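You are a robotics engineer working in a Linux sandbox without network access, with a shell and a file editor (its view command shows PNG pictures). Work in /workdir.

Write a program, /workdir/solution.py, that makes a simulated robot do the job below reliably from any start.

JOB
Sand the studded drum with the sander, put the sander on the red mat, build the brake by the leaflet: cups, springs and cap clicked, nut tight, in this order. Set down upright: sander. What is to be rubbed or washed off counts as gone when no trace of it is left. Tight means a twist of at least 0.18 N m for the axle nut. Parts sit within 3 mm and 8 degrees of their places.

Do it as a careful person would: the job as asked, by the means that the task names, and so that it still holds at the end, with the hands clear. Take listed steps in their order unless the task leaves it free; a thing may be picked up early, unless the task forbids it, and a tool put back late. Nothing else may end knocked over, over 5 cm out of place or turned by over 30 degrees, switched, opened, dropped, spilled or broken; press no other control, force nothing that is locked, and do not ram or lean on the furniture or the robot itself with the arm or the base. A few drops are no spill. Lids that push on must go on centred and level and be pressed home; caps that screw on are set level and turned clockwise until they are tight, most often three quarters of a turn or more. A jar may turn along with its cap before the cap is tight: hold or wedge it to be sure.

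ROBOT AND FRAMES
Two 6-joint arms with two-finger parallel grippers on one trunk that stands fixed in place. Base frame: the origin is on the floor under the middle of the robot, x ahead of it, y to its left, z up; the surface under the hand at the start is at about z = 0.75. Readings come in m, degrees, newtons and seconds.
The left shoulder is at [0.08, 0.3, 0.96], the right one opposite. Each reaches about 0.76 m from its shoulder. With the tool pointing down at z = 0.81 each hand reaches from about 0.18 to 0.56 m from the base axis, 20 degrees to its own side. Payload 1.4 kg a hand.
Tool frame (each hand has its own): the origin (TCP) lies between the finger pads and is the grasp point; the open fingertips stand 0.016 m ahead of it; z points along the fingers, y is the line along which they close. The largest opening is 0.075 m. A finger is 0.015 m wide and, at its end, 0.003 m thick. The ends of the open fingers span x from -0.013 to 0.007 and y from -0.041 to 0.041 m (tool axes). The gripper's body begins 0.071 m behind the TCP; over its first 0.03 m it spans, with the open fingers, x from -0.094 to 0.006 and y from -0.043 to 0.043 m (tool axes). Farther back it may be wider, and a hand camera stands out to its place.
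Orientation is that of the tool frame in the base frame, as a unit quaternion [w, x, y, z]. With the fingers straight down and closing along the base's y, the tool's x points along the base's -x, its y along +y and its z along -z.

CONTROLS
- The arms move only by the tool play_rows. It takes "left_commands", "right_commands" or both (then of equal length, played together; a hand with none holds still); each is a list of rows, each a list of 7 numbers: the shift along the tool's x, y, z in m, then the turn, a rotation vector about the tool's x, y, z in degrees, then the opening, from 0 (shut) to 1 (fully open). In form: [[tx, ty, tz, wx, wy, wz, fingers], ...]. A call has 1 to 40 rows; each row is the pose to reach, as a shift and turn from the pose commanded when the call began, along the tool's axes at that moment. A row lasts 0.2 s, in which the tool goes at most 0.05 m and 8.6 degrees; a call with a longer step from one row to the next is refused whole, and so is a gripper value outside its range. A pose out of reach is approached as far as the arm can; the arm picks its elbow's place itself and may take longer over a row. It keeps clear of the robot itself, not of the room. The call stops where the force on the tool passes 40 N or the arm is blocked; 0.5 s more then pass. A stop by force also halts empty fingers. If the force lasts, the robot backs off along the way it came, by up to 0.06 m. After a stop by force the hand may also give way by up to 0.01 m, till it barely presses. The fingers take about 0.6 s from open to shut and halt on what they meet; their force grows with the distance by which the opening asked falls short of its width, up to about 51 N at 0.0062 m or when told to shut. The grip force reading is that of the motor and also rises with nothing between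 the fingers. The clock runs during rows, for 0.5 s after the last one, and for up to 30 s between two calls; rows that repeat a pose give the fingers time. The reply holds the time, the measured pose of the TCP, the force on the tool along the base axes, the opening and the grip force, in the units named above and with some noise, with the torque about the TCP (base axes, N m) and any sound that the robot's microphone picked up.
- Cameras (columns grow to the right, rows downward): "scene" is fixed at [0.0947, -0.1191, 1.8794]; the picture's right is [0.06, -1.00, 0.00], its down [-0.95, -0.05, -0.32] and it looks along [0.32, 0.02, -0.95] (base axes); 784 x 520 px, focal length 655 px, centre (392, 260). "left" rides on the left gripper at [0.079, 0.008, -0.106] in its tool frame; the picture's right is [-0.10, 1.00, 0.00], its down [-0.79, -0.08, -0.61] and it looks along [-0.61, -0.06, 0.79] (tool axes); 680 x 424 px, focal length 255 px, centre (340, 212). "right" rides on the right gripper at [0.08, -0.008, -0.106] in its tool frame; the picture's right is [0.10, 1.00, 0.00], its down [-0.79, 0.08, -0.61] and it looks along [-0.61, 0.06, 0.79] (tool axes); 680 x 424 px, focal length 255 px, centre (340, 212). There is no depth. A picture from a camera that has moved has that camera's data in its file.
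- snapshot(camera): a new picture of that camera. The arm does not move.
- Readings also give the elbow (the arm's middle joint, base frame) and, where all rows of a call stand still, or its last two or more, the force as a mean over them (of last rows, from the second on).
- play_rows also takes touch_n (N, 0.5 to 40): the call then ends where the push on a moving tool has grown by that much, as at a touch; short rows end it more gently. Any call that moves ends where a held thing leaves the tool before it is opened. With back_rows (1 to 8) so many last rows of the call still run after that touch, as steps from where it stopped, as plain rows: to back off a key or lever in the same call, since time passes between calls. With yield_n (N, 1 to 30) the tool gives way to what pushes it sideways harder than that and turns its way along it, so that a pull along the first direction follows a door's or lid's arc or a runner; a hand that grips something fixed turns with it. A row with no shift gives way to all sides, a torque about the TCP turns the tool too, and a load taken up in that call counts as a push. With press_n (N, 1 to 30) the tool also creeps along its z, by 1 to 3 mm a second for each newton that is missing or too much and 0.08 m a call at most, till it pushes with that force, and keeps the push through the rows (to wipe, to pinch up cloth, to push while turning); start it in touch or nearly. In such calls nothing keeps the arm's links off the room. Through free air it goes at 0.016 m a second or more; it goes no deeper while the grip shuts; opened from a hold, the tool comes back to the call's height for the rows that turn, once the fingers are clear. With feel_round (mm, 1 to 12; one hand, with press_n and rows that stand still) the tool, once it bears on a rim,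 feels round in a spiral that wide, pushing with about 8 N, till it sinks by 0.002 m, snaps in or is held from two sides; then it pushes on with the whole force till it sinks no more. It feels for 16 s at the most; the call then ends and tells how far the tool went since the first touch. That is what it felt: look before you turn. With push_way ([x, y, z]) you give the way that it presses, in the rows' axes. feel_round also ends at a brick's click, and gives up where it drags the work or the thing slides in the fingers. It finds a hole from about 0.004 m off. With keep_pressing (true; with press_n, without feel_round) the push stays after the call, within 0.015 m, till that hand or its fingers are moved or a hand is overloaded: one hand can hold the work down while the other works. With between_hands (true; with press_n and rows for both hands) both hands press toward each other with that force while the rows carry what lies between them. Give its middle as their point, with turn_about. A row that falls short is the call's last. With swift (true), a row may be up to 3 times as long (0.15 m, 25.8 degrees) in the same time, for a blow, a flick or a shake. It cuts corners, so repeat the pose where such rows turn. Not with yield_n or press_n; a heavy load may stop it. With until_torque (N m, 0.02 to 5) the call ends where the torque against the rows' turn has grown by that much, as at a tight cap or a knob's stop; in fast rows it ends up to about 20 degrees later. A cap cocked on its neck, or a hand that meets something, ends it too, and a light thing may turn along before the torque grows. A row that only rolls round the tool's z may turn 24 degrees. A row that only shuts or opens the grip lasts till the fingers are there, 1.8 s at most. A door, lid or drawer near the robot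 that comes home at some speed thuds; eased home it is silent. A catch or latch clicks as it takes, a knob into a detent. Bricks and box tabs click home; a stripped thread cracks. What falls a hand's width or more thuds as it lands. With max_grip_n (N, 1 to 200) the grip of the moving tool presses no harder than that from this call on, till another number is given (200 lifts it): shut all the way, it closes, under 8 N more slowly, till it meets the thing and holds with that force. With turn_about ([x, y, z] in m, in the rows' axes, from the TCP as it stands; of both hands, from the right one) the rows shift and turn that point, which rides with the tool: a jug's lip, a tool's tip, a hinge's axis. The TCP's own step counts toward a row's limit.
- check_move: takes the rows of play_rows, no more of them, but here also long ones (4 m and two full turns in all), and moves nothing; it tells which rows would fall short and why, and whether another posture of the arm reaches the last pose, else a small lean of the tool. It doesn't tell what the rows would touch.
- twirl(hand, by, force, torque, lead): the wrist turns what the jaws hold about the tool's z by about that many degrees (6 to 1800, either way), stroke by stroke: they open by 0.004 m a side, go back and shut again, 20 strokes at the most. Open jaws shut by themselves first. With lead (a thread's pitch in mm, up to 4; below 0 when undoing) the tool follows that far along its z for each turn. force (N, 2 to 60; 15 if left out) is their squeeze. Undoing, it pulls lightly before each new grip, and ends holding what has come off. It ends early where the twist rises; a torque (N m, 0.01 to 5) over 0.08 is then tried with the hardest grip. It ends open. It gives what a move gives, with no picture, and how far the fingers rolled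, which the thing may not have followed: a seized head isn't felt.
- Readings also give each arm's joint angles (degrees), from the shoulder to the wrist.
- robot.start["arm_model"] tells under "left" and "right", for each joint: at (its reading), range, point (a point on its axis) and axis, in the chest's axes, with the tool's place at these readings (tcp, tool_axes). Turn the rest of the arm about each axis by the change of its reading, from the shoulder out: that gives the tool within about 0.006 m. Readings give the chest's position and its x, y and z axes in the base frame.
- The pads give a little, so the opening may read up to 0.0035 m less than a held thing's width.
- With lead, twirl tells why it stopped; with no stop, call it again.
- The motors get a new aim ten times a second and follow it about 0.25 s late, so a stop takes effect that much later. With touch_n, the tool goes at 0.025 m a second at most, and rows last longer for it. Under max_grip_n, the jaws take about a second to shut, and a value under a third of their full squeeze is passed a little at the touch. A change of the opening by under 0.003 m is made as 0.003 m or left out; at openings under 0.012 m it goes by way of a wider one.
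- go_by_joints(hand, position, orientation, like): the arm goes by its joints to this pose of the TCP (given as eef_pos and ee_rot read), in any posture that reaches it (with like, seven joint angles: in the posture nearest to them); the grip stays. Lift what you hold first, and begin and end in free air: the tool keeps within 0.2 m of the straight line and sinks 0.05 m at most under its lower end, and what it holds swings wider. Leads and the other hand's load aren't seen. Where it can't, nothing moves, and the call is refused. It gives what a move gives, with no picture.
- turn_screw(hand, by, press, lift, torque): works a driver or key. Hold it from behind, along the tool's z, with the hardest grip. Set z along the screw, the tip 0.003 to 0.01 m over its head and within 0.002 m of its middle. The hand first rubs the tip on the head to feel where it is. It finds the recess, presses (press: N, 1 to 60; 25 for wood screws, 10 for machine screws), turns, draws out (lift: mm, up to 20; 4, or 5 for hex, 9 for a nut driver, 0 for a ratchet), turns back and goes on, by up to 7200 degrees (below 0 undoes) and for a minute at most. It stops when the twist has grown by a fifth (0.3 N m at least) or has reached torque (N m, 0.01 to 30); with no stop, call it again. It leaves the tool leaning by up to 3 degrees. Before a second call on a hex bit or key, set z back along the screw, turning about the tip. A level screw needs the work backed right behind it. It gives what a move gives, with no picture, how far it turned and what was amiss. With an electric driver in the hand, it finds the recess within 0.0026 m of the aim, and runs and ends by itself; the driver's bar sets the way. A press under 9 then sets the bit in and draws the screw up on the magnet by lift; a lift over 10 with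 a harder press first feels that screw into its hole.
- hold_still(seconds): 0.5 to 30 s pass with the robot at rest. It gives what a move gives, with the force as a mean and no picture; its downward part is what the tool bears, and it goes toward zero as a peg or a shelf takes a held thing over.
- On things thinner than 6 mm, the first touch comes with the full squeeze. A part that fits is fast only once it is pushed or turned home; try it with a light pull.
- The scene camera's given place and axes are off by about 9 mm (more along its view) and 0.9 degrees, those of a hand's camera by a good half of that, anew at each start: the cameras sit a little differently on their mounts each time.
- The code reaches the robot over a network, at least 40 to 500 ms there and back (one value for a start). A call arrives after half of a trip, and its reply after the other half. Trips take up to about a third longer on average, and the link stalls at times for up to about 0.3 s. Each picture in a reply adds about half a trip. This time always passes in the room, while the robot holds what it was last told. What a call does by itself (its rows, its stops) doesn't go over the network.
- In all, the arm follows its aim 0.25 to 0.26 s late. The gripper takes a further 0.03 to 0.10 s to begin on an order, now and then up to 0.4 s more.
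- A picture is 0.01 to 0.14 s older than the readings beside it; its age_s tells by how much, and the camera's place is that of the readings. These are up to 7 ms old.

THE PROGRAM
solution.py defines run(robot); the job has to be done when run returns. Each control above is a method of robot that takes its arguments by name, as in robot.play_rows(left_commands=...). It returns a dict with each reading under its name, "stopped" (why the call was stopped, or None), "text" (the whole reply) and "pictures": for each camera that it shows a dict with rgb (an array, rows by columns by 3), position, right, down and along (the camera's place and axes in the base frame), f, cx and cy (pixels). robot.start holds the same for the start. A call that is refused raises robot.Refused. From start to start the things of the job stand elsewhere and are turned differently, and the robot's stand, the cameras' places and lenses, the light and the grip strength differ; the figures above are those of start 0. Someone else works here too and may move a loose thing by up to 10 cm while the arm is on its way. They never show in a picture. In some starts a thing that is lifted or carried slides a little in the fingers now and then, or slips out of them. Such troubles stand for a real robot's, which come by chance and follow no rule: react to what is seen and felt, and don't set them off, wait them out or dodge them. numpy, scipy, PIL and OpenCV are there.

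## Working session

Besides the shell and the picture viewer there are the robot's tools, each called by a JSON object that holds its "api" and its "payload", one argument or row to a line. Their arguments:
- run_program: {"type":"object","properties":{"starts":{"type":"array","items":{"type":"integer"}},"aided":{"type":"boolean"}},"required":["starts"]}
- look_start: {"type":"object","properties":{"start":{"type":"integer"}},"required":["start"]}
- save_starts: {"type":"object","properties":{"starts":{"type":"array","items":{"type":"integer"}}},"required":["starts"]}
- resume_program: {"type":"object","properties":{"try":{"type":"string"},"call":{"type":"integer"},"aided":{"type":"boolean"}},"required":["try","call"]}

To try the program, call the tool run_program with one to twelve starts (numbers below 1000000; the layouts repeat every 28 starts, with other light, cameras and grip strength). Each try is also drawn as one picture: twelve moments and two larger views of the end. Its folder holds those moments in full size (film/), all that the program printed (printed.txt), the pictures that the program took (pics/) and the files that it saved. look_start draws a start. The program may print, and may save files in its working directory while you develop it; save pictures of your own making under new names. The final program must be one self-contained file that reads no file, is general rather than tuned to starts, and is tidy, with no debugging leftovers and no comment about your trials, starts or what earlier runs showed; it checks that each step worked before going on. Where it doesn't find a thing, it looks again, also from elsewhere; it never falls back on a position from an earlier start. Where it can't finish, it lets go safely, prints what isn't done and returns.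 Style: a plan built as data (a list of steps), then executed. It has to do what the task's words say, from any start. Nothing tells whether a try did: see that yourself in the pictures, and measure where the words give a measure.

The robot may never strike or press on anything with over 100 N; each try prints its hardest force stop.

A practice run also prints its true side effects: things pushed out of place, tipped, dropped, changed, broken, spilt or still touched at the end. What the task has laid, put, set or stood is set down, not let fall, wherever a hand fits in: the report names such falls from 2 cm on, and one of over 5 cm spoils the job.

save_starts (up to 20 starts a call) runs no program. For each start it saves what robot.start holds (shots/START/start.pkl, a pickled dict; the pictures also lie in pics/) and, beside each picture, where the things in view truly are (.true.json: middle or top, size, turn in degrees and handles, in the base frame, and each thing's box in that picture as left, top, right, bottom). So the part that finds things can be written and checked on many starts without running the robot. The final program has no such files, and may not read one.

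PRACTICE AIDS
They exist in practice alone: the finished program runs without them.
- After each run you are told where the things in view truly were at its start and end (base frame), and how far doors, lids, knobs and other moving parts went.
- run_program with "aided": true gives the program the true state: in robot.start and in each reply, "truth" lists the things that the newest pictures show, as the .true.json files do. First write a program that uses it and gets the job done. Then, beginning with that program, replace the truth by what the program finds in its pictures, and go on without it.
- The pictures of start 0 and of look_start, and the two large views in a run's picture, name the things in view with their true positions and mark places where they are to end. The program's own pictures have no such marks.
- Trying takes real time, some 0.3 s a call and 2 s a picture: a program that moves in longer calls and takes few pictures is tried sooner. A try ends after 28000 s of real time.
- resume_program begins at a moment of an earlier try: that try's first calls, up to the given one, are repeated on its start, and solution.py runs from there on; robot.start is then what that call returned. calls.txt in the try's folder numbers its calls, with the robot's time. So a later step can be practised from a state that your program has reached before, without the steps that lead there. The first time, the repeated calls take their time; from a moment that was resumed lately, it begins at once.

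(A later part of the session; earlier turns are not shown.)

{"api": "run_program", "payload": {
  "starts": [72,74,76,79,94,56,57,59,62,64,65,67],
  "aided": true
}}

```text
start 72: the program ran to its end; ended at 1249 s after 532 calls; force stops 0; side effects: none; picture: runs/069_start72/film.png
truly, at the start (base frame, m): sander middle [0.342, -0.094, 0.768], turned 43.0 degrees; studded drum middle [0.518, -0.207, 0.798], turned 66.0 degrees; red mat top [0.36, -0.27, 0.755], turned -90.0 degrees; wheel cylinder middle [0.79, 0.369, 0.763], turned 2.0 degrees; relined shoe middle [0.466, 0.467, 0.764], turned 92.0 degrees; wheel bearing middle [0.331, 0.099, 0.756], turned 155.0 degrees; relined shoe middle [0.444, 0.314, 0.764], turned -61.0 degrees; wheel bearing middle [0.358, 0.202, 0.756], turned 174.0 degrees; spacer tube middle [0.505, 0.2, 0.772], turned -92.0 degrees; axle washer middle [0.365, 0.035, 0.763], turned -90.0 degrees; hold-down cup middle [0.316, 0.385, 0.756], turned 2.0 degrees; hold-down cup middle [0.406, 0.215, 0.756], turned 176.0 degrees; return spring middle [0.587, 0.221, 0.754], turned 18.0 degrees; return spring middle [0.681, 0.127, 0.754], turned -93.0 degrees; axle nut middle [0.513, -0.045, 0.756], turned 81.0 degrees; dust cap middle [0.683, 0.387, 0.765], turned -53.0 degrees
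truly, at the end (base frame, m): sander middle [0.356, -0.271, 0.773], turned 90.0 degrees; studded drum middle [0.485, -0.191, 0.798], turned 55.0 degrees; red mat top [0.36, -0.27, 0.755], turned -90.0 degrees; wheel cylinder middle [0.603, 0.07, 0.811], turned -88.0 degrees; relined shoe middle [0.544, 0.11, 0.809], turned 90.0 degrees; wheel bearing middle [0.331, 0.099, 0.756], turned 155.0 degrees; relined shoe middle [0.544, 0.03, 0.809], turned -90.0 degrees; wheel bearing middle [0.358, 0.202, 0.756], turned 174.0 degrees; spacer tube middle [0.505, 0.2, 0.772], turned -92.0 degrees; axle washer middle [0.365, 0.035, 0.763], turned -90.0 degrees; hold-down cup middle [0.545, 0.126, 0.817], turned -44.0 degrees; hold-down cup middle [0.545, 0.014, 0.817], turned -132.0 degrees; return spring middle [0.587, 0.221, 0.754], turned 18.0 degrees; return spring middle [0.702, 0.125, 0.754], turned -107.0 degrees; axle nut middle [0.513, -0.045, 0.756], turned 81.0 degrees; dust cap middle [0.683, 0.387, 0.765], turned -53.0 degrees
set the wheel cylinder in its pocket: the wheel cylinder was out of reach and has been drawn nearer
click the right cup on: the cup is not where it should be
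click the far spring in: the spring was out of reach and has been drawn nearer
click the far spring in: the spring was out of reach and has been drawn nearer
click the far spring in: the spring was out of reach and has been drawn nearer
click the far spring in: the spring was out of reach and has been drawn nearer
click the far spring in: the spring is out of reach
click the far spring in: the spring is out of reach
click the far spring in: the spring is out of reach
click the far spring in: the spring is out of reach
click the far spring in: the spring is out of reach
click the far spring in: the spring is out of reach
click the far spring in: the spring is out of reach
click the far spring in: the spring is out of reach
click the far spring in: the spring is out of reach
click the far spring in: the spring is out of reach

start 74: the program ran to its end; ended at 1219 s after 626 calls; force stops 0; side effects: br spring0 is still touched; picture: runs/069_start74/film.png
truly, at the start (base frame, m): sander middle [0.309, -0.05, 0.768], turned 45.0 degrees; studded drum middle [0.483, -0.121, 0.798], turned 5.0 degrees; red mat top [0.31, -0.17, 0.755], turned -90.0 degrees; wheel cylinder middle [0.494, 0.041, 0.763], turned -28.0 degrees; relined shoe middle [0.4, 0.544, 0.764], turned 110.0 degrees; wheel bearing middle [0.457, 0.315, 0.756], turned -15.0 degrees; relined shoe middle [0.389, 0.424, 0.764], turned -79.0 degrees; wheel bearing middle [0.38, 0.24, 0.756], turned -93.0 degrees; spacer tube middle [0.384, 0.029, 0.772], turned -13.0 degrees; axle washer middle [0.315, 0.135, 0.763], turned -90.0 degrees; hold-down cup middle [0.272, 0.531, 0.756], turned -45.0 degrees; hold-down cup middle [0.28, 0.411, 0.756], turned 10.0 degrees; return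 spring middle [0.529, 0.442, 0.754], turned 10.0 degrees; return spring middle [0.595, 0.37, 0.762], turned -90.0 degrees; axle nut middle [0.265, 0.014, 0.756], turned 15.0 degrees; dust cap middle [0.559, 0.535, 0.765], turned 141.0 degrees
truly, at the end (base frame, m): sander middle [0.309, -0.17, 0.773], turned -60.0 degrees; studded drum middle [0.53, -0.119, 0.798], turned 2.0 degrees; red mat top [0.31, -0.17, 0.755], turned -90.0 degrees; wheel cylinder middle [0.551, 0.17, 0.809], turned -90.0 degrees; relined shoe middle [0.494, 0.209, 0.809], turned 89.0 degrees; wheel bearing middle [0.457, 0.315, 0.756], turned -15.0 degrees; relined shoe middle [0.495, 0.13, 0.809], turned -90.0 degrees; wheel bearing middle [0.379, 0.24, 0.756], turned -94.0 degrees; spacer tube middle [0.384, 0.029, 0.772], turned -13.0 degrees; axle washer middle [0.315, 0.135, 0.763], turned -90.0 degrees; hold-down cup middle [0.495, 0.226, 0.817], turned 164.0 degrees; hold-down cup middle [0.495, 0.114, 0.817], turned -146.0 degrees; return spring middle [0.39, 0.086, 0.828], turned 33.0 degrees; return spring middle [0.532, 0.17, 0.812], turned -91.0 degrees; axle nut middle [0.265, 0.014, 0.756], turned 15.0 degrees; dust cap middle [0.559, 0.535, 0.765], turned 141.0 degrees
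click the right cup on: the cup does not go home
click the near spring in: no good hold on the spring
click the near spring in: no good hold on the spring
click the near spring in: no good hold on the spring
click the near spring in: no good hold on the spring
click the near spring in: no good hold on the spring
click the near spring in: no good hold on the spring
click the near spring in: no good hold on the spring
click the near spring in: no good hold on the spring
click the near spring in: no good hold on the spring
click the near spring in: no good hold on the spring
click the near spring in: no good hold on the spring
click the near spring in: no good hold on the spring
click the near spring in: no good hold on the spring
click the near spring in: no good hold on the spring

start 76: the program ran to its end; ended at 2745 s after 1837 calls; force stops 1, the hardest at 40 N; side effects: none; picture: runs/069_start76/film.png
truly, at the start (base frame, m): sander middle [0.311, -0.297, 0.768], turned -95.0 degrees; studded drum middle [0.481, -0.335, 0.798], turned 92.0 degrees; red mat top [0.31, -0.42, 0.755], turned -90.0 degrees; wheel cylinder middle [0.649, 0.342, 0.763], turned 163.0 degrees; relined shoe middle [0.468, 0.269, 0.764], turned 99.0 degrees; wheel bearing middle [0.508, 0.182, 0.756], turned 14.0 degrees; relined shoe middle [0.393, 0.103, 0.764], turned 36.0 degrees; wheel bearing middle [0.356, -0.19, 0.756], turned -146.0 degrees; spacer tube middle [0.367, -0.011, 0.772], turned 38.0 degrees; axle washer middle [0.315, -0.115, 0.763], turned -90.0 degrees; hold-down cup middle [0.325, 0.318, 0.756], turned 105.0 degrees; hold-down cup middle [0.355, 0.207, 0.756], turned -148.0 degrees; return spring middle [0.557, 0.06, 0.754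], turned 135.0 degrees; return spring middle [0.595, 0.12, 0.762], turned -90.0 degrees; axle nut middle [0.447, -0.207, 0.756], turned 17.0 degrees; dust cap middle [0.716, 0.249, 0.765], turned -67.0 degrees
truly, at the end (base frame, m): sander middle [0.307, -0.419, 0.773], turned -120.0 degrees; studded drum middle [0.495, -0.08, 0.841], turned 108.0 degrees; red mat top [0.31, -0.42, 0.755], turned -90.0 degrees; wheel bearing middle [0.497, -0.078, 0.895], turned 3.0 degrees; spacer tube middle [0.495, -0.08, 0.855], turned 33.0 degrees; axle washer middle [0.315, -0.115, 0.763], turned -90.0 degrees; axle nut middle [0.361, 0.21, 0.756], turned 58.0 degrees; dust cap middle [0.716, 0.249, 0.765], turned -67.0 degrees; brake leaflet middle [0.77, -0.083, 0.883], turned -92.0 degrees
click the left cup on: the cup is not where it should be
press the outer bearing into the hub: the bearing does not go home
press the outer bearing into the hub: the bearing does not go home
press the outer bearing into the hub: the bearing does not go home
press the outer bearing into the hub: the bearing does not go home
press the outer bearing into the hub: the bearing does not go home
press the outer bearing into the hub: the bearing does not go home
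press the outer bearing into the hub: the bearing does not go home
press the outer bearing into the hub: the bearing does not go home
press the outer bearing into the hub: the bearing does not go home
press the outer bearing into the hub: the bearing does not go home
press the outer bearing into the hub: the bearing does not go home
press the outer bearing into the hub: the bearing does not go home
press the outer bearing into the hub: the bearing does not go home
press the outer bearing into the hub: the bearing does not go home

start 79: the program ran to its end; ended at 1552 s after 878 calls; force stops 0; side effects: none; picture: runs/069_start79/film.png
truly, at the start (base frame, m): sander middle [0.285, -0.061, 0.768], turned 177.0 degrees; studded drum middle [0.497, -0.168, 0.798], turned 108.0 degrees; red mat top [0.31, -0.22, 0.755], turned -90.0 degrees; wheel cylinder middle [0.317, 0.33, 0.763], turned -131.0 degrees; relined shoe middle [0.436, 0.477, 0.764], turned 117.0 degrees; wheel bearing middle [0.335, 0.256, 0.756], turned -63.0 degrees; relined shoe middle [0.42, 0.369, 0.764], turned -90.0 degrees; wheel bearing middle [0.317, 0.184, 0.756], turned -81.0 degrees; spacer tube middle [0.436, -0.005, 0.772], turned 58.0 degrees; axle washer middle [0.315, 0.085, 0.763], turned -90.0 degrees; hold-down cup middle [0.338, 0.47, 0.756], turned -80.0 degrees; hold-down cup middle [0.258, 0.281, 0.756], turned 168.0 degrees; return spring middle [0.513, 0.272, 0.754], turned -142.0 degrees; return spring middle [0.613, 0.195, 0.754], turned -82.0 degrees; axle nut middle [0.316, 0.012, 0.756], turned 39.0 degrees; dust cap middle [0.629, 0.41, 0.765], turned 38.0 degrees
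truly, at the end (base frame, m): sander middle [0.309, -0.218, 0.773], turned 30.0 degrees; studded drum middle [0.495, 0.12, 0.841], turned 138.0 degrees; red mat top [0.31, -0.22, 0.755], turned -90.0 degrees; wheel bearing middle [0.495, 0.12, 0.884], turned -87.0 degrees; axle washer middle [0.315, 0.085, 0.763], turned -90.0 degrees; axle nut middle [0.316, 0.012, 0.756], turned 39.0 degrees; dust cap middle [0.629, 0.41, 0.765], turned 38.0 degrees; cork-lined disc middle [0.405, -0.57, 0.819], turned 0.0 degrees; steel disc middle [0.405, -0.6, 0.818], turned 90.0 degrees; cork-lined disc middle [0.405, -0.54, 0.819], turned 0.0 degrees; steel disc middle [0.405, -0.63, 0.818], turned 90.0 degrees; cork-lined disc middle [0.405, -0.51, 0.819], turned 0.0 degrees; steel disc middle [0.405, -0.66, 0.818], turned 90.0 degrees; cork-lined disc middle [0.405, -0.48, 0.819], turned 0.0 degrees; steel disc middle [0.405, -0.69, 0.818], turned -90.0 degrees; cork-lined disc middle [0.405, -0.45, 0.819], turned 0.0 degrees
lay the right shoe on its pins: the right shoe is not where it should be
click the far spring in: the spring is not where it should be
lay the washer on: the washer is out of reach
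lay the washer on: the washer is out of reach
lay the washer on: the washer is out of reach
lay the washer on: the washer is out of reach
lay the washer on: the washer is out of reach
lay the washer on: the washer is out of reach
lay the washer on: the washer is out of reach
lay the washer on: the washer is out of reach
lay the washer on: the washer is out of reach
lay the washer on: the washer is out of reach
lay the washer on: the washer is out of reach
lay the washer on: the washer is out of reach
lay the washer on: the washer is out of reach
lay the washer on: the washer is out of reach

start 94: the program ran to its end; ended at 450 s after 158 calls; force stops 0; side effects: none; picture: runs/069_start94/film.png
truly, at the start (base frame, m): sander middle [0.375, -0.229, 0.768], turned -90.0 degrees; studded drum middle [0.531, -0.201, 0.798], turned 92.0 degrees; red mat top [0.31, -0.27, 0.755], turned -90.0 degrees; wheel cylinder middle [0.637, 0.17, 0.763], turned -38.0 degrees; relined shoe middle [0.46, 0.442, 0.764], turned 104.0 degrees; wheel bearing middle [0.288, 0.468, 0.756], turned -126.0 degrees; relined shoe middle [0.332, 0.164, 0.764], turned 49.0 degrees; spacer tube middle [0.368, 0.263, 0.772], turned -107.0 degrees; axle washer middle [0.315, 0.035, 0.763], turned -90.0 degrees; hold-down cup middle [0.379, 0.309, 0.756], turned 110.0 degrees; hold-down cup middle [0.296, 0.309, 0.756], turned -95.0 degrees; return spring middle [0.484, 0.254, 0.754], turned 122.0 degrees; return spring middle [0.601, 0.361, 0.754], turned 169.0 degrees; axle nut middle [0.38, -0.063, 0.756], turned 116.0 degrees; dust cap middle [0.769, 0.292, 0.765], turned -95.0 degrees; cork-lined disc middle [0.405, -0.5, 0.819], turned 0.0 degrees
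truly, at the end (base frame, m): sander middle [0.439, -0.099, 0.768], turned -60.0 degrees; studded drum middle [0.568, -0.188, 0.798], turned 97.0 degrees; red mat top [0.31, -0.27, 0.755], turned -90.0 degrees; wheel cylinder middle [0.637, 0.17, 0.763], turned -38.0 degrees; relined shoe middle [0.46, 0.442, 0.764], turned 104.0 degrees; wheel bearing middle [0.288, 0.468, 0.756], turned -126.0 degrees; relined shoe middle [0.332, 0.164, 0.764], turned 49.0 degrees; wheel bearing middle [0.287, -0.043, 0.756], turned 63.0 degrees; spacer tube middle [0.368, 0.263, 0.772], turned -107.0 degrees; axle washer middle [0.315, 0.035, 0.763], turned -90.0 degrees; hold-down cup middle [0.379, 0.309, 0.756], turned 110.0 degrees; hold-down cup middle [0.296, 0.309, 0.756], turned -95.0 degrees; return spring middle [0.484, 0.254, 0.754], turned 122.0 degrees; return spring middle [0.601, 0.361, 0.754], turned 169.0 degrees; axle nut middle [0.38, -0.063, 0.756], turned 116.0 degrees; dust cap middle [0.769, 0.292, 0.765], turned -95.0 degrees
sand the drum: the drum is not where it should be
sand the drum: there is no place where both hands can lift the drum
sand the drum: there is no place where both hands can lift the drum
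sand the drum: there is no place where both hands can lift the drum
sand the drum: there is no place where both hands can lift the drum
sand the drum: there is no place where both hands can lift the drum
sand the drum: there is no place where both hands can lift the drum
sand the drum: there is no place where both hands can lift the drum
sand the drum: there is no place where both hands can lift the drum
sand the drum: there is no place where both hands can lift the drum
sand the drum: there is no place where both hands can lift the drum
sand the drum: there is no place where both hands can lift the drum
sand the drum: there is no place where both hands can lift the drum
sand the drum: there is no place where both hands can lift the drum

start 56: the program ran to its end; ended at 2034 s after 1204 calls; force stops 0; side effects: none; picture: runs/069_start56/film.png
truly, at the start (base frame, m): sander middle [0.367, -0.126, 0.768], turned -90.0 degrees; studded drum middle [0.523, -0.371, 0.798], turned 101.0 degrees; red mat top [0.36, -0.32, 0.755], turned -90.0 degrees; wheel cylinder middle [0.629, 0.152, 0.763], turned 180.0 degrees; relined shoe middle [0.464, 0.366, 0.764], turned 89.0 degrees; wheel bearing middle [0.477, 0.453, 0.756], turned 87.0 degrees; relined shoe middle [0.465, 0.161, 0.764], turned -76.0 degrees; wheel bearing middle [0.388, -0.208, 0.756], turned 142.0 degrees; spacer tube middle [0.457, 0.276, 0.772], turned 149.0 degrees; axle washer middle [0.365, -0.015, 0.763], turned -90.0 degrees; hold-down cup middle [0.32, 0.405, 0.756], turned -104.0 degrees; hold-down cup middle [0.343, 0.332, 0.756], turned -99.0 degrees; return spring middle [0.555, 0.267, 0.754], turned -125.0 degrees; return spring middle [0.724, 0.267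, 0.754], turned -31.0 degrees; axle nut middle [0.465, -0.121, 0.756], turned -44.0 degrees; dust cap middle [0.601, 0.418, 0.765], turned -26.0 degrees
truly, at the end (base frame, m): sander middle [0.356, -0.321, 0.773], turned -90.0 degrees; studded drum middle [0.545, 0.02, 0.841], turned 120.0 degrees; red mat top [0.36, -0.32, 0.755], turned -90.0 degrees; dust cap middle [0.545, 0.02, 0.898], turned -71.0 degrees; cork-lined disc middle [0.455, -0.58, 0.819], turned 0.0 degrees; cork-lined disc middle [0.455, -0.55, 0.819], turned 0.0 degrees; cork-lined disc middle [0.455, -0.61, 0.819], turned 0.0 degrees; cork-lined disc middle [0.455, -0.64, 0.819], turned 0.0 degrees; cork-lined disc middle [0.455, -0.67, 0.819], turned 0.0 degrees; steel disc middle [0.455, -0.7, 0.818], turned 90.0 degrees; steel disc middle [0.455, -0.73, 0.818], turned 90.0 degrees; steel disc middle [0.455, -0.76, 0.818], turned 90.0 degrees; steel disc middle [0.455, -0.79, 0.818], turned -90.0 degrees
click the near spring in: the spring was out of reach and has been drawn nearer
click the near spring in: the spring was out of reach and has been drawn nearer

start 57: the program ran to its end; ended at 2715 s after 1595 calls; force stops 0; side effects: none; picture: runs/069_start57/film.png
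truly, at the start (base frame, m): sander middle [0.335, -0.04, 0.768], turned -12.0 degrees; studded drum middle [0.565, -0.189, 0.798], turned -159.0 degrees; red mat top [0.36, -0.27, 0.755], turned -90.0 degrees; wheel cylinder middle [0.403, -0.074, 0.763], turned 101.0 degrees; relined shoe middle [0.43, 0.446, 0.764], turned 99.0 degrees; wheel bearing middle [0.452, 0.222, 0.756], turned 77.0 degrees; relined shoe middle [0.435, 0.317, 0.764], turned -92.0 degrees; wheel bearing middle [0.374, 0.11, 0.756], turned 39.0 degrees; spacer tube middle [0.3, 0.31, 0.772], turned -127.0 degrees; axle washer middle [0.365, 0.035, 0.763], turned -90.0 degrees; hold-down cup middle [0.31, 0.485, 0.756], turned -35.0 degrees; hold-down cup middle [0.336, 0.403, 0.756], turned 92.0 degrees; return spring middle [0.606, 0.207, 0.754], turned 10.0 degrees; return spring middle [0.738, 0.347, 0.754], turned -35.0 degrees; axle nut middle [0.432, -0.012, 0.756], turned -23.0 degrees; dust cap middle [0.599, 0.395, 0.765], turned 43.0 degrees
truly, at the end (base frame, m): sander middle [0.358, -0.27, 0.773], turned -136.0 degrees; studded drum middle [0.545, 0.07, 0.841], turned -142.0 degrees; red mat top [0.36, -0.27, 0.755], turned -90.0 degrees; wheel bearing middle [0.545, 0.07, 0.883], turned 63.0 degrees; axle washer middle [0.545, 0.07, 0.89], turned -108.0 degrees; axle nut middle [0.545, 0.07, 0.898], turned -98.0 degrees; dust cap middle [0.74, 0.354, 0.765], turned 103.0 degrees; cork-lined disc middle [0.455, -0.59, 0.819], turned 0.0 degrees; cork-lined disc middle [0.455, -0.56, 0.819], turned 0.0 degrees; cork-lined disc middle [0.455, -0.62, 0.819], turned 0.0 degrees; cork-lined disc middle [0.455, -0.53, 0.819], turned 0.0 degrees; steel disc middle [0.455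, -0.65, 0.818], turned 90.0 degrees; cork-lined disc middle [0.455, -0.5, 0.819], turned 0.0 degrees; steel disc middle [0.455, -0.68, 0.818], turned 90.0 degrees; steel disc middle [0.455, -0.71, 0.818], turned 90.0 degrees; steel disc middle [0.455, -0.74, 0.818], turned -90.0 degrees
truly, parts that move: light switch rocker turns from -7 (shut) to 7 (open) degrees: 7 at the start, 7 to 7 on the way, 7 at the end
set the wheel cylinder in its pocket: the wheel cylinder does not go in
set the wheel cylinder in its pocket: the wheel cylinder is not where it should be
click the near spring in: the spring was out of reach and has been drawn nearer
click the near spring in: the spring was out of reach and has been drawn nearer
click the near spring in: the spring is not where it should be
click the near spring in: the spring is not where it should be
click the near spring in: the spring is not where it should be
click the cap on: the cap is not where it should be
click the cap on: the cap is nowhere to be seen

start 59: the program ran to its end; ended at 873 s after 462 calls; force stops 3, the hardest at 51 N; side effects: br spring0 is still touched; picture: runs/069_start59/film.png
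truly, at the start (base frame, m): sander middle [0.309, 0.084, 0.768], turned 87.0 degrees; studded drum middle [0.5, -0.048, 0.798], turned 147.0 degrees; red mat top [0.31, -0.12, 0.755], turned -90.0 degrees; wheel cylinder middle [0.509, 0.333, 0.763], turned -20.0 degrees; relined shoe middle [0.441, 0.582, 0.764], turned 89.0 degrees; wheel bearing middle [0.313, 0.341, 0.756], turned -170.0 degrees; relined shoe middle [0.429, 0.457, 0.764], turned -84.0 degrees; wheel bearing middle [0.396, 0.377, 0.756], turned -172.0 degrees; spacer tube middle [0.253, 0.275, 0.772], turned -36.0 degrees; axle washer middle [0.315, 0.185, 0.763], turned -90.0 degrees; hold-down cup middle [0.337, 0.534, 0.756], turned 82.0 degrees; hold-down cup middle [0.274, 0.476, 0.756], turned -118.0 degrees; return spring middle [0.596, 0.339, 0.754], turned -1.0 degrees; return spring middle [0.599, 0.506, 0.754], turned -13.0 degrees; axle nut middle [0.258, 0.131, 0.756], turned -68.0 degrees; dust cap middle [0.565, 0.577, 0.765], turned 91.0 degrees
truly, at the end (base frame, m): 
click the far spring in: no good hold on the spring
click the far spring in: no good hold on the spring
click the far spring in: no good hold on the spring
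click the far spring in: no good hold on the spring
click the far spring in: no good hold on the spring
click the far spring in: no good hold on the spring
click the far spring in: the right arm is too short
click the far spring in: the right arm is too short
click the far spring in: the right arm is too short
click the far spring in: the right arm is too short
click the far spring in: the right arm is too short
click the far spring in: the right arm is too short
click the far spring in: the right arm is too short
click the far spring in: the right arm is too short

start 62: the program ran to its end; ended at 2245 s after 1025 calls; force stops 1, the hardest at 40 N; side effects: none; picture: runs/069_start62/film.png
truly, at the start (base frame, m): sander middle [0.333, -0.004, 0.768], turned 89.0 degrees; studded drum middle [0.525, -0.188, 0.798], turned 90.0 degrees; red mat top [0.31, -0.22, 0.755], turned -90.0 degrees; wheel cylinder middle [0.454, -0.064, 0.763], turned -2.0 degrees; relined shoe middle [0.428, 0.486, 0.764], turned 91.0 degrees; wheel bearing middle [0.314, 0.484, 0.756], turned -94.0 degrees; relined shoe middle [0.429, 0.392, 0.764], turned -92.0 degrees; wheel bearing middle [0.361, 0.151, 0.756], turned 123.0 degrees; spacer tube middle [0.297, 0.225, 0.772], turned 79.0 degrees; axle washer middle [0.315, 0.085, 0.763], turned -90.0 degrees; hold-down cup middle [0.321, 0.427, 0.756], turned -10.0 degrees; hold-down cup middle [0.418, 0.312, 0.756], turned -56.0 degrees; return spring middle [0.491, 0.283, 0.754], turned 58.0 degrees; return spring middle [0.595, 0.32, 0.762], turned -90.0 degrees; axle nut middle [0.488, 0.001, 0.756], turned -101.0 degrees; dust cap middle [0.564, 0.453, 0.765], turned -28.0 degrees
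truly, at the end (base frame, m): sander middle [0.307, -0.22, 0.773], turned 30.0 degrees; studded drum middle [0.534, -0.19, 0.798], turned 90.0 degrees; red mat top [0.31, -0.22, 0.755], turned -90.0 degrees; wheel cylinder middle [0.551, 0.12, 0.809], turned -90.0 degrees; relined shoe middle [0.495, 0.159, 0.809], turned 90.0 degrees; wheel bearing middle [0.314, 0.484, 0.756], turned -94.0 degrees; relined shoe middle [0.494, 0.081, 0.809], turned -90.0 degrees; wheel bearing middle [0.495, 0.12, 0.84], turned 104.0 degrees; spacer tube middle [0.308, 0.219, 0.772], turned 78.0 degrees; axle washer middle [0.315, 0.085, 0.763], turned -90.0 degrees; hold-down cup middle [0.495, 0.176, 0.817], turned -134.0 degrees; hold-down cup middle [0.495, 0.064, 0.817], turned -131.0 degrees; return spring middle [0.532, 0.12, 0.812], turned -90.0 degrees; return spring middle [0.458, 0.12, 0.812], turned 90.0 degrees; axle nut middle [0.488, 0.001, 0.756], turned -101.0 degrees; dust cap middle [0.564, 0.453, 0.765], turned -28.0 degrees
click the far spring in: the spring is not where it should be
click the far spring in: the spring is not where it should be
slide the inner bearing down the spindle: the bearing is not where it should be
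slide the inner bearing down the spindle: the bearing is not where it should be
slide the inner bearing down the spindle: the bearing is not where it should be
slide the inner bearing down the spindle: the bearing is not where it should be
slide the inner bearing down the spindle: the bearing is not where it should be
slide the inner bearing down the spindle: the right hand was held up on its way
slide the inner bearing down the spindle: the right hand was held up on its way
slide the inner bearing down the spindle: the bearing is not where it should be
slide the inner bearing down the spindle: the right hand was held up on its way
slide the inner bearing down the spindle: the bearing is not where it should be
slide the inner bearing down the spindle: the right hand was held up on its way
slide the inner bearing down the spindle: the bearing is not where it should be
slide the inner bearing down the spindle: the bearing is not where it should be
slide the inner bearing down the spindle: the bearing is not where it should be

start 64: the program ran to its end; ended at 2010 s after 1241 calls; force stops 0; side effects: none; picture: runs/069_start64/film.png
truly, at the start (base frame, m): sander middle [0.327, -0.13, 0.768], turned -166.0 degrees; studded drum middle [0.518, -0.31, 0.798], turned 7.0 degrees; wheel cylinder middle [0.772, 0.255, 0.763], turned -157.0 degrees; relined shoe middle [0.452, 0.379, 0.764], turned 111.0 degrees; wheel bearing middle [0.279, 0.096, 0.756], turned -62.0 degrees; relined shoe middle [0.432, 0.153, 0.764], turned -82.0 degrees; wheel bearing middle [0.363, 0.069, 0.756], turned 17.0 degrees; spacer tube middle [0.34, -0.209, 0.772], turned 151.0 degrees; axle washer middle [0.315, -0.015, 0.763], turned -90.0 degrees;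 hold-down cup middle [0.331, 0.441, 0.756], turned 160.0 degrees; hold-down cup middle [0.432, 0.237, 0.756], turned 101.0 degrees; return spring middle [0.614, 0.287, 0.754], turned 171.0 degrees; return spring middle [0.588, 0.141, 0.754], turned -126.0 degrees; axle nut middle [0.395, -0.142, 0.756], turned -48.0 degrees; dust cap middle [0.706, 0.373, 0.765], turned 19.0 degrees; cork-lined disc middle [0.405, -0.55, 0.819], turned 0.0 degrees
truly, at the end (base frame, m): sander middle [0.305, -0.32, 0.773], turned 29.0 degrees; studded drum middle [0.495, 0.02, 0.841], turned -38.0 degrees; red mat top [0.31, -0.32, 0.755], turned -90.0 degrees; dust cap middle [0.496, 0.02, 0.898], turned -23.0 degrees; cork-lined disc middle [0.405, -0.58, 0.819], turned 0.0 degrees; cork-lined disc middle [0.405, -0.61, 0.819], turned 0.0 degrees; cork-lined disc middle [0.405, -0.55, 0.819], turned 0.0 degrees; cork-lined disc middle [0.405, -0.64, 0.819], turned 0.0 degrees; cork-lined disc middle [0.405, -0.67, 0.819], turned 0.0 degrees; steel disc middle [0.405, -0.7, 0.818], turned 90.0 degrees; steel disc middle [0.405, -0.73, 0.818], turned 90.0 degrees; steel disc middle [0.405, -0.76, 0.818], turned 90.0 degrees; steel disc middle [0.405, -0.79, 0.818], turned -90.0 degrees
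click the near spring in: the spring is not where it should be
click the near spring in: the spring is not where it should be
lower the drum over the shoes: the drum is not where it should be

start 65: the program ran to its end; ended at 1859 s after 1172 calls; force stops 1, the hardest at 40 N; side effects: none; picture: runs/069_start65/film.png
truly, at the start (base frame, m): sander middle [0.325, -0.17, 0.768], turned -1.0 degrees; studded drum middle [0.511, -0.27, 0.798], turned -90.0 degrees; red mat top [0.31, -0.32, 0.755], turned -90.0 degrees; wheel cylinder middle [0.757, 0.262, 0.763], turned 131.0 degrees; relined shoe middle [0.438, 0.381, 0.764], turned 91.0 degrees; wheel bearing middle [0.464, 0.267, 0.756], turned 11.0 degrees; relined shoe middle [0.364, 0.144, 0.764], turned -84.0 degrees; wheel bearing middle [0.338, 0.287, 0.756], turned 98.0 degrees; spacer tube middle [0.28, 0.307, 0.772], turned -141.0 degrees; axle washer middle [0.315, -0.015, 0.763], turned -90.0 degrees; hold-down cup middle [0.335, 0.417, 0.756], turned -149.0 degrees; hold-down cup middle [0.353, 0.217, 0.756], turned 95.0 degrees; return spring middle [0.549, 0.322, 0.754], turned 123.0 degrees; axle nut middle [0.366, -0.085, 0.756], turned 124.0 degrees; dust cap middle [0.64, 0.38, 0.765], turned 82.0 degrees; cork-lined disc middle [0.405, -0.55, 0.819], turned 0.0 degrees
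truly, at the end (base frame, m): sander middle [0.31, -0.324, 0.773], turned -15.0 degrees; studded drum middle [0.495, 0.02, 0.841], turned -132.0 degrees; red mat top [0.31, -0.32, 0.755], turned -90.0 degrees; dust cap middle [0.495, 0.02, 0.898], turned 52.0 degrees; cork-lined disc middle [0.405, -0.58, 0.819], turned 0.0 degrees; cork-lined disc middle [0.405, -0.61, 0.819], turned 0.0 degrees; cork-lined disc middle [0.405, -0.55, 0.819], turned 0.0 degrees; cork-lined disc middle [0.405, -0.64, 0.819], turned 0.0 degrees; cork-lined disc middle [0.405, -0.67, 0.819], turned 0.0 degrees; steel disc middle [0.405, -0.7, 0.818], turned 90.0 degrees; steel disc middle [0.405, -0.73, 0.818], turned 90.0 degrees; steel disc middle [0.405, -0.76, 0.818], turned 90.0 degrees; steel disc middle [0.405, -0.79, 0.818], turned -90.0 degrees
set the wheel cylinder in its pocket: the wheel cylinder sat askew

start 67: the program ran to its end; ended at 2514 s after 1281 calls; force stops 0; side effects: none; picture: runs/069_start67/film.png
truly, at the start (base frame, m): sander middle [0.303, -0.164, 0.768], turned 72.0 degrees; studded drum middle [0.463, -0.282, 0.798], turned 15.0 degrees; red mat top [0.31, -0.32, 0.755], turned -90.0 degrees; wheel cylinder middle [0.39, 0.173, 0.763], turned 35.0 degrees; relined shoe middle [0.436, 0.403, 0.764], turned 92.0 degrees; wheel bearing middle [0.298, 0.224, 0.756], turned -130.0 degrees; relined shoe middle [0.422, 0.261, 0.764], turned -89.0 degrees; wheel bearing middle [0.31, 0.131, 0.756], turned -16.0 degrees; spacer tube middle [0.374, -0.06, 0.772], turned 21.0 degrees; axle washer middle [0.315, -0.015, 0.763], turned -90.0 degrees; hold-down cup middle [0.279, 0.388, 0.756], turned 13.0 degrees; hold-down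 cup middle [0.368, 0.336, 0.756], turned 126.0 degrees; return spring middle [0.597, 0.32, 0.754], turned -168.0 degrees; return spring middle [0.6, 0.106, 0.754], turned 71.0 degrees; axle nut middle [0.387, -0.115, 0.756], turned -12.0 degrees; dust cap middle [0.689, 0.398, 0.765], turned -70.0 degrees
truly, at the end (base frame, m): sander middle [0.313, -0.319, 0.773], turned 90.0 degrees; studded drum middle [0.495, 0.02, 0.841], turned 49.0 degrees; red mat top [0.31, -0.32, 0.755], turned -90.0 degrees; axle nut middle [0.495, 0.02, 0.898], turned -44.0 degrees; dust cap middle [0.495, 0.02, 0.898], turned -125.0 degrees; cork-lined disc middle [0.405, -0.58, 0.819], turned 0.0 degrees; cork-lined disc middle [0.405, -0.55, 0.819], turned 0.0 degrees; cork-lined disc middle [0.405, -0.61, 0.819], turned 0.0 degrees; cork-lined disc middle [0.405, -0.64, 0.819], turned 0.0 degrees; cork-lined disc middle [0.405, -0.67, 0.819], turned 0.0 degrees; steel disc middle [0.405, -0.7, 0.818], turned 90.0 degrees; steel disc middle [0.405, -0.73, 0.818], turned 90.0 degrees; steel disc middle [0.405, -0.76, 0.818], turned 90.0 degrees; steel disc middle [0.405, -0.79, 0.818], turned -90.0 degrees
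truly, parts that move: light switch rocker turns from -7 (shut) to 7 (open) degrees: 7 at the start, 7 to 7 on the way, 7 at the end
lay the left shoe on its pins: the left shoe is not where it should be
click the right cup on: the cup is not where it should be
click the cap on: the cap is not where it should be
click the cap on: the cap does not go in
```

```bash
cd /workdir; cat tmp/lg; for r in runs/069_*; do echo "== $r"; grep -E "FAILED|END" $r/log.txt | awk '{k=$0; sub(/^\[[0-9]+\] /,"",k); if (c[k]++<2) print}' | cut -c1-220; done
```

```text
#!/bin/bash
# tmp/lg run_start from to [grep] [width]
cd /workdir; awk -v a=$2 -v b=$3 '{match($0,/^\[[0-9]+\]/); n=substr($0,2,RLENGTH-2)+0} n>=a && n<=b' runs/${1%_*}_start${1#*_}/log.txt | grep -v '   T' | grep -E "${4:-.}" | sed -E 's/\.0,/,/g; s/\.0\]/]/g; s/  */ /g; s/\[ /[/g; s/\. / /g; s/, /,/g; s/wheel //g' | cut -c1-${5:-150}
== runs/069_start56
[426] FAILED click the near spring in the spring was out of reach and has been drawn nearer fit:2979 insert:2941 fetch:1755 tug:1706
[445] FAILED click the near spring in the spring was out of reach and has been drawn nearer fit:2979 insert:2941 fetch:1755 tug:1706
[1204] END ok
== runs/069_start57
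[337] FAILED set the wheel cylinder in its pocket the wheel cylinder does not go in fit:2979 insert:2943 run:1932 enter:1898
[383] FAILED set the wheel cylinder in its pocket the wheel cylinder is not where it should be fit:2979 insert:2943 run:1932 enter:1885 approach:1861 travel:1415 move:1424 follow:969 play:913 check_hold:929
[725] FAILED click the near spring in the spring was out of reach and has been drawn nearer fit:2979 insert:2941 fetch:1755 tug:1706
[743] FAILED click the near spring in the spring was out of reach and has been drawn nearer fit:2979 insert:2941 fetch:1755 tug:1706
[761] FAILED click the near spring in the spring is not where it should be fit:2979 insert:2941 fetch:1767 set_down:1733 travel:1415 move:1424 follow:969 play:913 check_hold:929
[802] FAILED click the near spring in the spring is not where it should be fit:2979 insert:2941 fetch:1763 take:1711 grip:1686
[846] FAILED click the near spring in the spring is not where it should be fit:2979 insert:2941 fetch:1763 take:1711 grip:1686
[1550] FAILED click the cap on the cap is not where it should be fit:2979 insert:2943 run:1932 enter:1885 approach:1861 travel:1415 move:1424 follow:969 play:913 check_hold:929
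[1595] FAILED click the cap on the cap is nowhere to be seen find_again:2767
[1595] END failed 17 the cap is nowhere to be seen
== runs/069_start59
[444] FAILED click the far spring in no good hold on the spring fit:2979 insert:2941 fetch:1768
[446] FAILED click the far spring in no good hold on the spring empty_hands:3080 put_aside:1776 fetch:1768
[448] FAILED click the far spring in no good hold on the spring empty_hands:3080 put_aside:1776 fetch:1768
[455] FAILED click the far spring in the right arm is too short free_hands:3074 back_off:1430 go:978 line:975 joints_for:886
[456] FAILED click the far spring in the right arm is too short free_hands:3074 back_off:1430 go:978 line:975 joints_for:886
[462] END failed 8 the right arm is too short
== runs/069_start62
[337] FAILED click the far spring in the spring is not where it should be fit:2979 insert:2941 fetch:1763 take:1711 grip:1682 close_on:1663 look:1658
[376] FAILED click the far spring in the spring is not where it should be fit:2979 insert:2941 fetch:1767 set_down:1749
[551] FAILED slide the inner bearing down the spindle the bearing is not where it should be fit:2979 insert:2943 run:1940 withdraw:1946 go:978 follow:969 play:913 check_hold:929
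[581] FAILED slide the inner bearing down the spindle the bearing is not where it should be fit:2979 insert:2943 run:1932 enter:1885 approach:1861 travel:1415 move:1424 follow:969 play:913 check_hold:929
[632] FAILED slide the inner bearing down the spindle the bearing is not where it should be fit:2979 insert:2943 run:1932 enter:1885 approach:1861 travel:1415 move:1424 follow:969 play:913 check_hold:929
[743] FAILED slide the inner bearing down the spindle the right hand was held up on its way find_again:2753 views_of:2709 travel:1415 move:1427
[776] FAILED slide the inner bearing down the spindle the right hand was held up on its way find_again:2753 views_of:2709 travel:1415 move:1427
[831] FAILED slide the inner bearing down the spindle the right hand was held up on its way find_again:2750 views_of:2709 travel:1415 move:1427
[1025] END failed 10 the bearing is not where it should be
== runs/069_start64
[401] FAILED click the near spring in the spring is not where it should be fit:2979 insert:2941 fetch:1763 take:1713 go:978 follow:969 play:913 check_hold:929
[419] FAILED click the near spring in the spring is not where it should be fit:2979 insert:2941 fetch:1763 take:1711 grip:1686
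[719] FAILED lower the drum over the shoes the drum is not where it should be fit_drum:3005 settle:2271 step:2239
[1241] END ok
== runs/069_start65
[217] FAILED set the wheel cylinder in its pocket the wheel cylinder sat askew fit:2980 check_seat:2934
[1172] END ok
== runs/069_start67
[211] FAILED lay the left shoe on its pins the left shoe is not where it should be fit:2979 insert:2941 fetch:1763 take:1713 go:978 follow:969 play:913 check_hold:929
[273] FAILED click the right cup on the cup is not where it should be fit:2979 insert:2941 fetch:1763 take:1711 grip:1682 close_on:1665 look:1658
[1070] FAILED click the cap on the cap is not where it should be fit:2979 insert:2941 fetch:1763 take:1713 go:978 follow:969 play:913 check_hold:929
[1240] FAILED click the cap on the cap does not go in fit:2979 insert:2943 run:1932 enter:1898
[1281] END ok
== runs/069_start72
[164] FAILED set the wheel cylinder in its pocket the wheel cylinder was out of reach and has been drawn nearer fit:2979 insert:2941 fetch:1761 tug:1706
[294] FAILED click the right cup on the cup is not where it should be fit:2979 insert:2941 fetch:1763 take:1711 grip:1682 close_on:1665 look:1658
[413] FAILED click the far spring in the spring was out of reach and has been drawn nearer fit:2979 insert:2941 fetch:1755 tug:1706
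[434] FAILED click the far spring in the spring was out of reach and has been drawn nearer fit:2979 insert:2941 fetch:1755 tug:1706
[478] FAILED click the far spring in the spring is out of reach fit:2979 insert:2941 fetch:1755 tug:1695 best_hold:1552
[484] FAILED click the far spring in the spring is out of reach fit:2979 insert:2941 fetch:1755 tug:1695 best_hold:1552
[532] END failed 8 the spring is out of reach
== runs/069_start74
[362] FAILED click the right cup on the cup does not go home fit:2980 press_home:2975
[600] FAILED click the near spring in no good hold on the spring fit:2979 insert:2941 fetch:1768
[602] FAILED click the near spring in no good hold on the spring empty_hands:3080 put_aside:1776 fetch:1768
[604] FAILED click the near spring in no good hold on the spring empty_hands:3080 put_aside:1776 fetch:1768
[626] END failed 9 no good hold on the spring
== runs/069_start76
[354] FAILED click the left cup on the cup is not where it should be fit:2979 insert:2941 fetch:1763 take:1711 grip:1682 close_on:1665 look:1658
[955] FAILED press the outer bearing into the hub the bearing does not go home fit:2980 press_home:2975
[1023] FAILED press the outer bearing into the hub the bearing does not go home fit:2980 press_home:2975
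[1837] END failed 13 the bearing does not go home
== runs/069_start79
[167] FAILED lay the right shoe on its pins the right shoe is not where it should be fit:2979 insert:2941 fetch:1763 take:1711 grip:1682 close_on:1663 look:1658
[334] FAILED click the far spring in the spring is not where it should be fit:2979 insert:2941 fetch:1763 take:1711 grip:1686
[798] FAILED lay the washer on the washer is out of reach fit:2979 insert:2941 fetch:1761 tug:1695 best_hold:1552
[806] FAILED lay the washer on the washer is out of reach fit:2979 insert:2941 fetch:1761 tug:1695 best_hold:1552
[878] END failed 14 the washer is out of reach
== runs/069_start94
[118] FAILED sand the drum the drum is not where it should be sand_drum:2885 rub:2057
[134] FAILED sand the drum there is no place where both hands can lift the drum sand_drum:2876 bring_drum_near:2984 lifting_place:2169
[136] FAILED sand the drum there is no place where both hands can lift the drum sand_drum:2876 bring_drum_near:2984 lifting_place:2169
[158] END failed 1 there is no place where both hands can lift the drum
```

```bash
cd /workdir && tmp/lg 069_72 392 484 "choose|took|tug|FAILED|route|STEP|found" 170; grep -E "^\[(39[0-9]|4[0-9][0-9])\]    T" runs/069_start72/log.txt | grep -E "return" | awk '{print}' | cut -c1-100 | uniq -f1 | head -20
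```

```text
[399] STEP 8 click the far spring in t 920.8 cpu 85.6
[399] choose 3.4 left 141.3
[410] took spring left off [-0.6 2 -0.8 -0.5 0.2 0.1] opening 0.0 [-4 0.4 5.6]
[410] tug [-31.3 45.3 0 ]
[413] FAILED click the far spring in the spring was out of reach and has been drawn nearer fit:2979 insert:2941 fetch:1755 tug:1706
[421] choose 3.8 left 141.3
[431] took spring left off [-0.3 1 -0.8 -0.4 0.1 0.3] opening 0.0 [0.8 -0.2 6.1]
[431] tug [-31.2 45.3 0 ]
[434] FAILED click the far spring in the spring was out of reach and has been drawn nearer fit:2979 insert:2941 fetch:1755 tug:1706
[442] choose 3.3 left 145.9
[449] took spring left off [-0.4 0.4 -0.6 -0.2 0.1 0.2] opening 0.0 [-0.3 0.6 5.9]
[449] tug [-31.3 45.2 0 ]
[452] FAILED click the far spring in the spring was out of reach and has been drawn nearer fit:2979 insert:2941 fetch:1755 tug:1706
[460] choose 4.8 left 145.9
[467] took spring left off [-0.6 1.7 -1.6 -0.4 0.4 0 ] opening 0.0 [-0.5 -0.3 4.7]
[467] tug [-45 31.6 0 ]
[470] FAILED click the far spring in the spring was out of reach and has been drawn nearer fit:2979 insert:2941 fetch:1755 tug:1706
[478] choose inf left 126.6
[478] FAILED click the far spring in the spring is out of reach fit:2979 insert:2941 fetch:1755 tug:1695 best_hold:1552
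[484] choose inf left 126.6
[484] FAILED click the far spring in the spring is out of reach fit:2979 insert:2941 fetch:1755 tug:1695 best_hold:1552
[401]    T ('return', [681, 127, 4], -93.0, 72)
[423]    T ('return', [682, 127, 4], -94.0, 72)
[444]    T ('return', [687, 127, 4], -97.0, 72)
[462]    T ('return', [694, 127, 4], -102.0, 72)
```

```bash
cd /workdir && tmp/lg 069_74 505 604 "choose|took|tug|FAILED|route|STEP|found|down|roll|look" 190 | tail -40
```

```text
[512] STEP 8 click the far spring in t 1022.9 cpu 124.6
[512] route spring 8.2 276 l490@[590 369 17]:4.0 l490@[369 233 17]:0.5 r89@[369 233 17]:1.2 r89@[526 168 67]:0.4
[514] look l spring:0.77/149 f0.79 s1.4 
[516] look l spring:0.77/146 f0.80 s2.1 
[521] took spring left off [-0.5 -2 0.9 0.2 -0 0 ] opening 8.5 [-2.7 -0.8 0.1]
[523] look l spring:0.71/91 f0.81 s2.1 
[523] route spring 4.5 100 l1@[590 371 53]:0.0 l1@[443 315 17]:0.1 l929@[443 315 17]:1.2 l929@[526 168 67]:1.1
[525] look l bearing:0.81/165 f0.77 s1.3 
[527] look l spring:0.59/91 f0.70 s0.9 
[529] down [-1.1 -0.8 0.2] [-1.6 -0.6 6.1]
[533] look l spring:0.66/151 f0.76 s1.9 
[533] route spring 2.2 45 l929@[441 313 17]:1.2 l929@[526 168 67]:1.0
[535] look l spring:0.77/128 f0.81 s1.8 
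[537] look l spring:0.79/128 f0.81 s1.6 
[544] took spring left off [-0.8 -0.9 0.5 0 -0.2 -0.2] opening 8.5 [-0.6 -0.2 0.5]
[546] look l spring:0.79/71 f0.80 s1.4 
[546] route spring 0.9 1 l1@[442 316 54]:0.0 l1@[526 168 67]:0.9
[548] look l plate:0.60/389 spring:0.75/70 f0.73 s1.2 
[554] look l plate:0.63/320 spring:0.78/62 f0.63 s1.8 
[565] look l plate:0.56/371 spring:0.79/114 f0.63 s3.6 
[565] STEP 9 click the near spring in t 1100.7 cpu 141.2
[565] route spring 6.1 242 l770@[525 438 6]:1.3 l770@[370 246 17]:0.6 r59@[370 246 17]:1.6 r59@[452 168 67]:0.8
[567] look l spring:0.75/156 f0.81 s1.1 
[569] look l spring:0.75/154 f0.81 s1.3 
[572] took spring left off [-0.7 -0.2 -3 0.2 -0.1 -0.2] opening 8.7 [0.6 -0.4 3.1]
[574] look l spring:0.55/96 f0.80 s2.1 
[574] route spring 5.7 175 l1@[527 437 40]:0.0 l1@[370 246 17]:1.5 r59@[370 246 17]:1.6 r59@[452 168 67]:0.8
[576] look l bearing:0.79/190 f0.78 s1.2 
[578] look l spring:0.61/91 f0.79 s1.5 
[580] down [-1.5 1.3 0.8] [-1.4 0.8 6.3]
[584] look l spring:0.76/129 f0.80 s2.2 
[584] route spring 1.7 40 r65@[367 247 17]:1.6 r65@[452 168 67]:0.2
[588] look r spring:0.70/151 f0.65 s2.0 
[590] look r spring:0.69/144 f0.76 s3.6 
[598] took spring right off [-0.6 0.4 0.1 -0.1 -0.2 -0.1] opening 8.5 [-1.6 -1.5 0.5]
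[600] roll -60 3.7 -1.1 T[374,244,41]/32/2
[600] look r spring:0.71/96 f0.80 s2.4 
[600] FAILED click the near spring in no good hold on the spring fit:2979 insert:2941 fetch:1768
[602] FAILED click the near spring in no good hold on the spring empty_hands:3080 put_aside:1776 fetch:1768
[604] FAILED click the near spring in no good hold on the spring empty_hands:3080 put_aside:1776 fetch:1768
```

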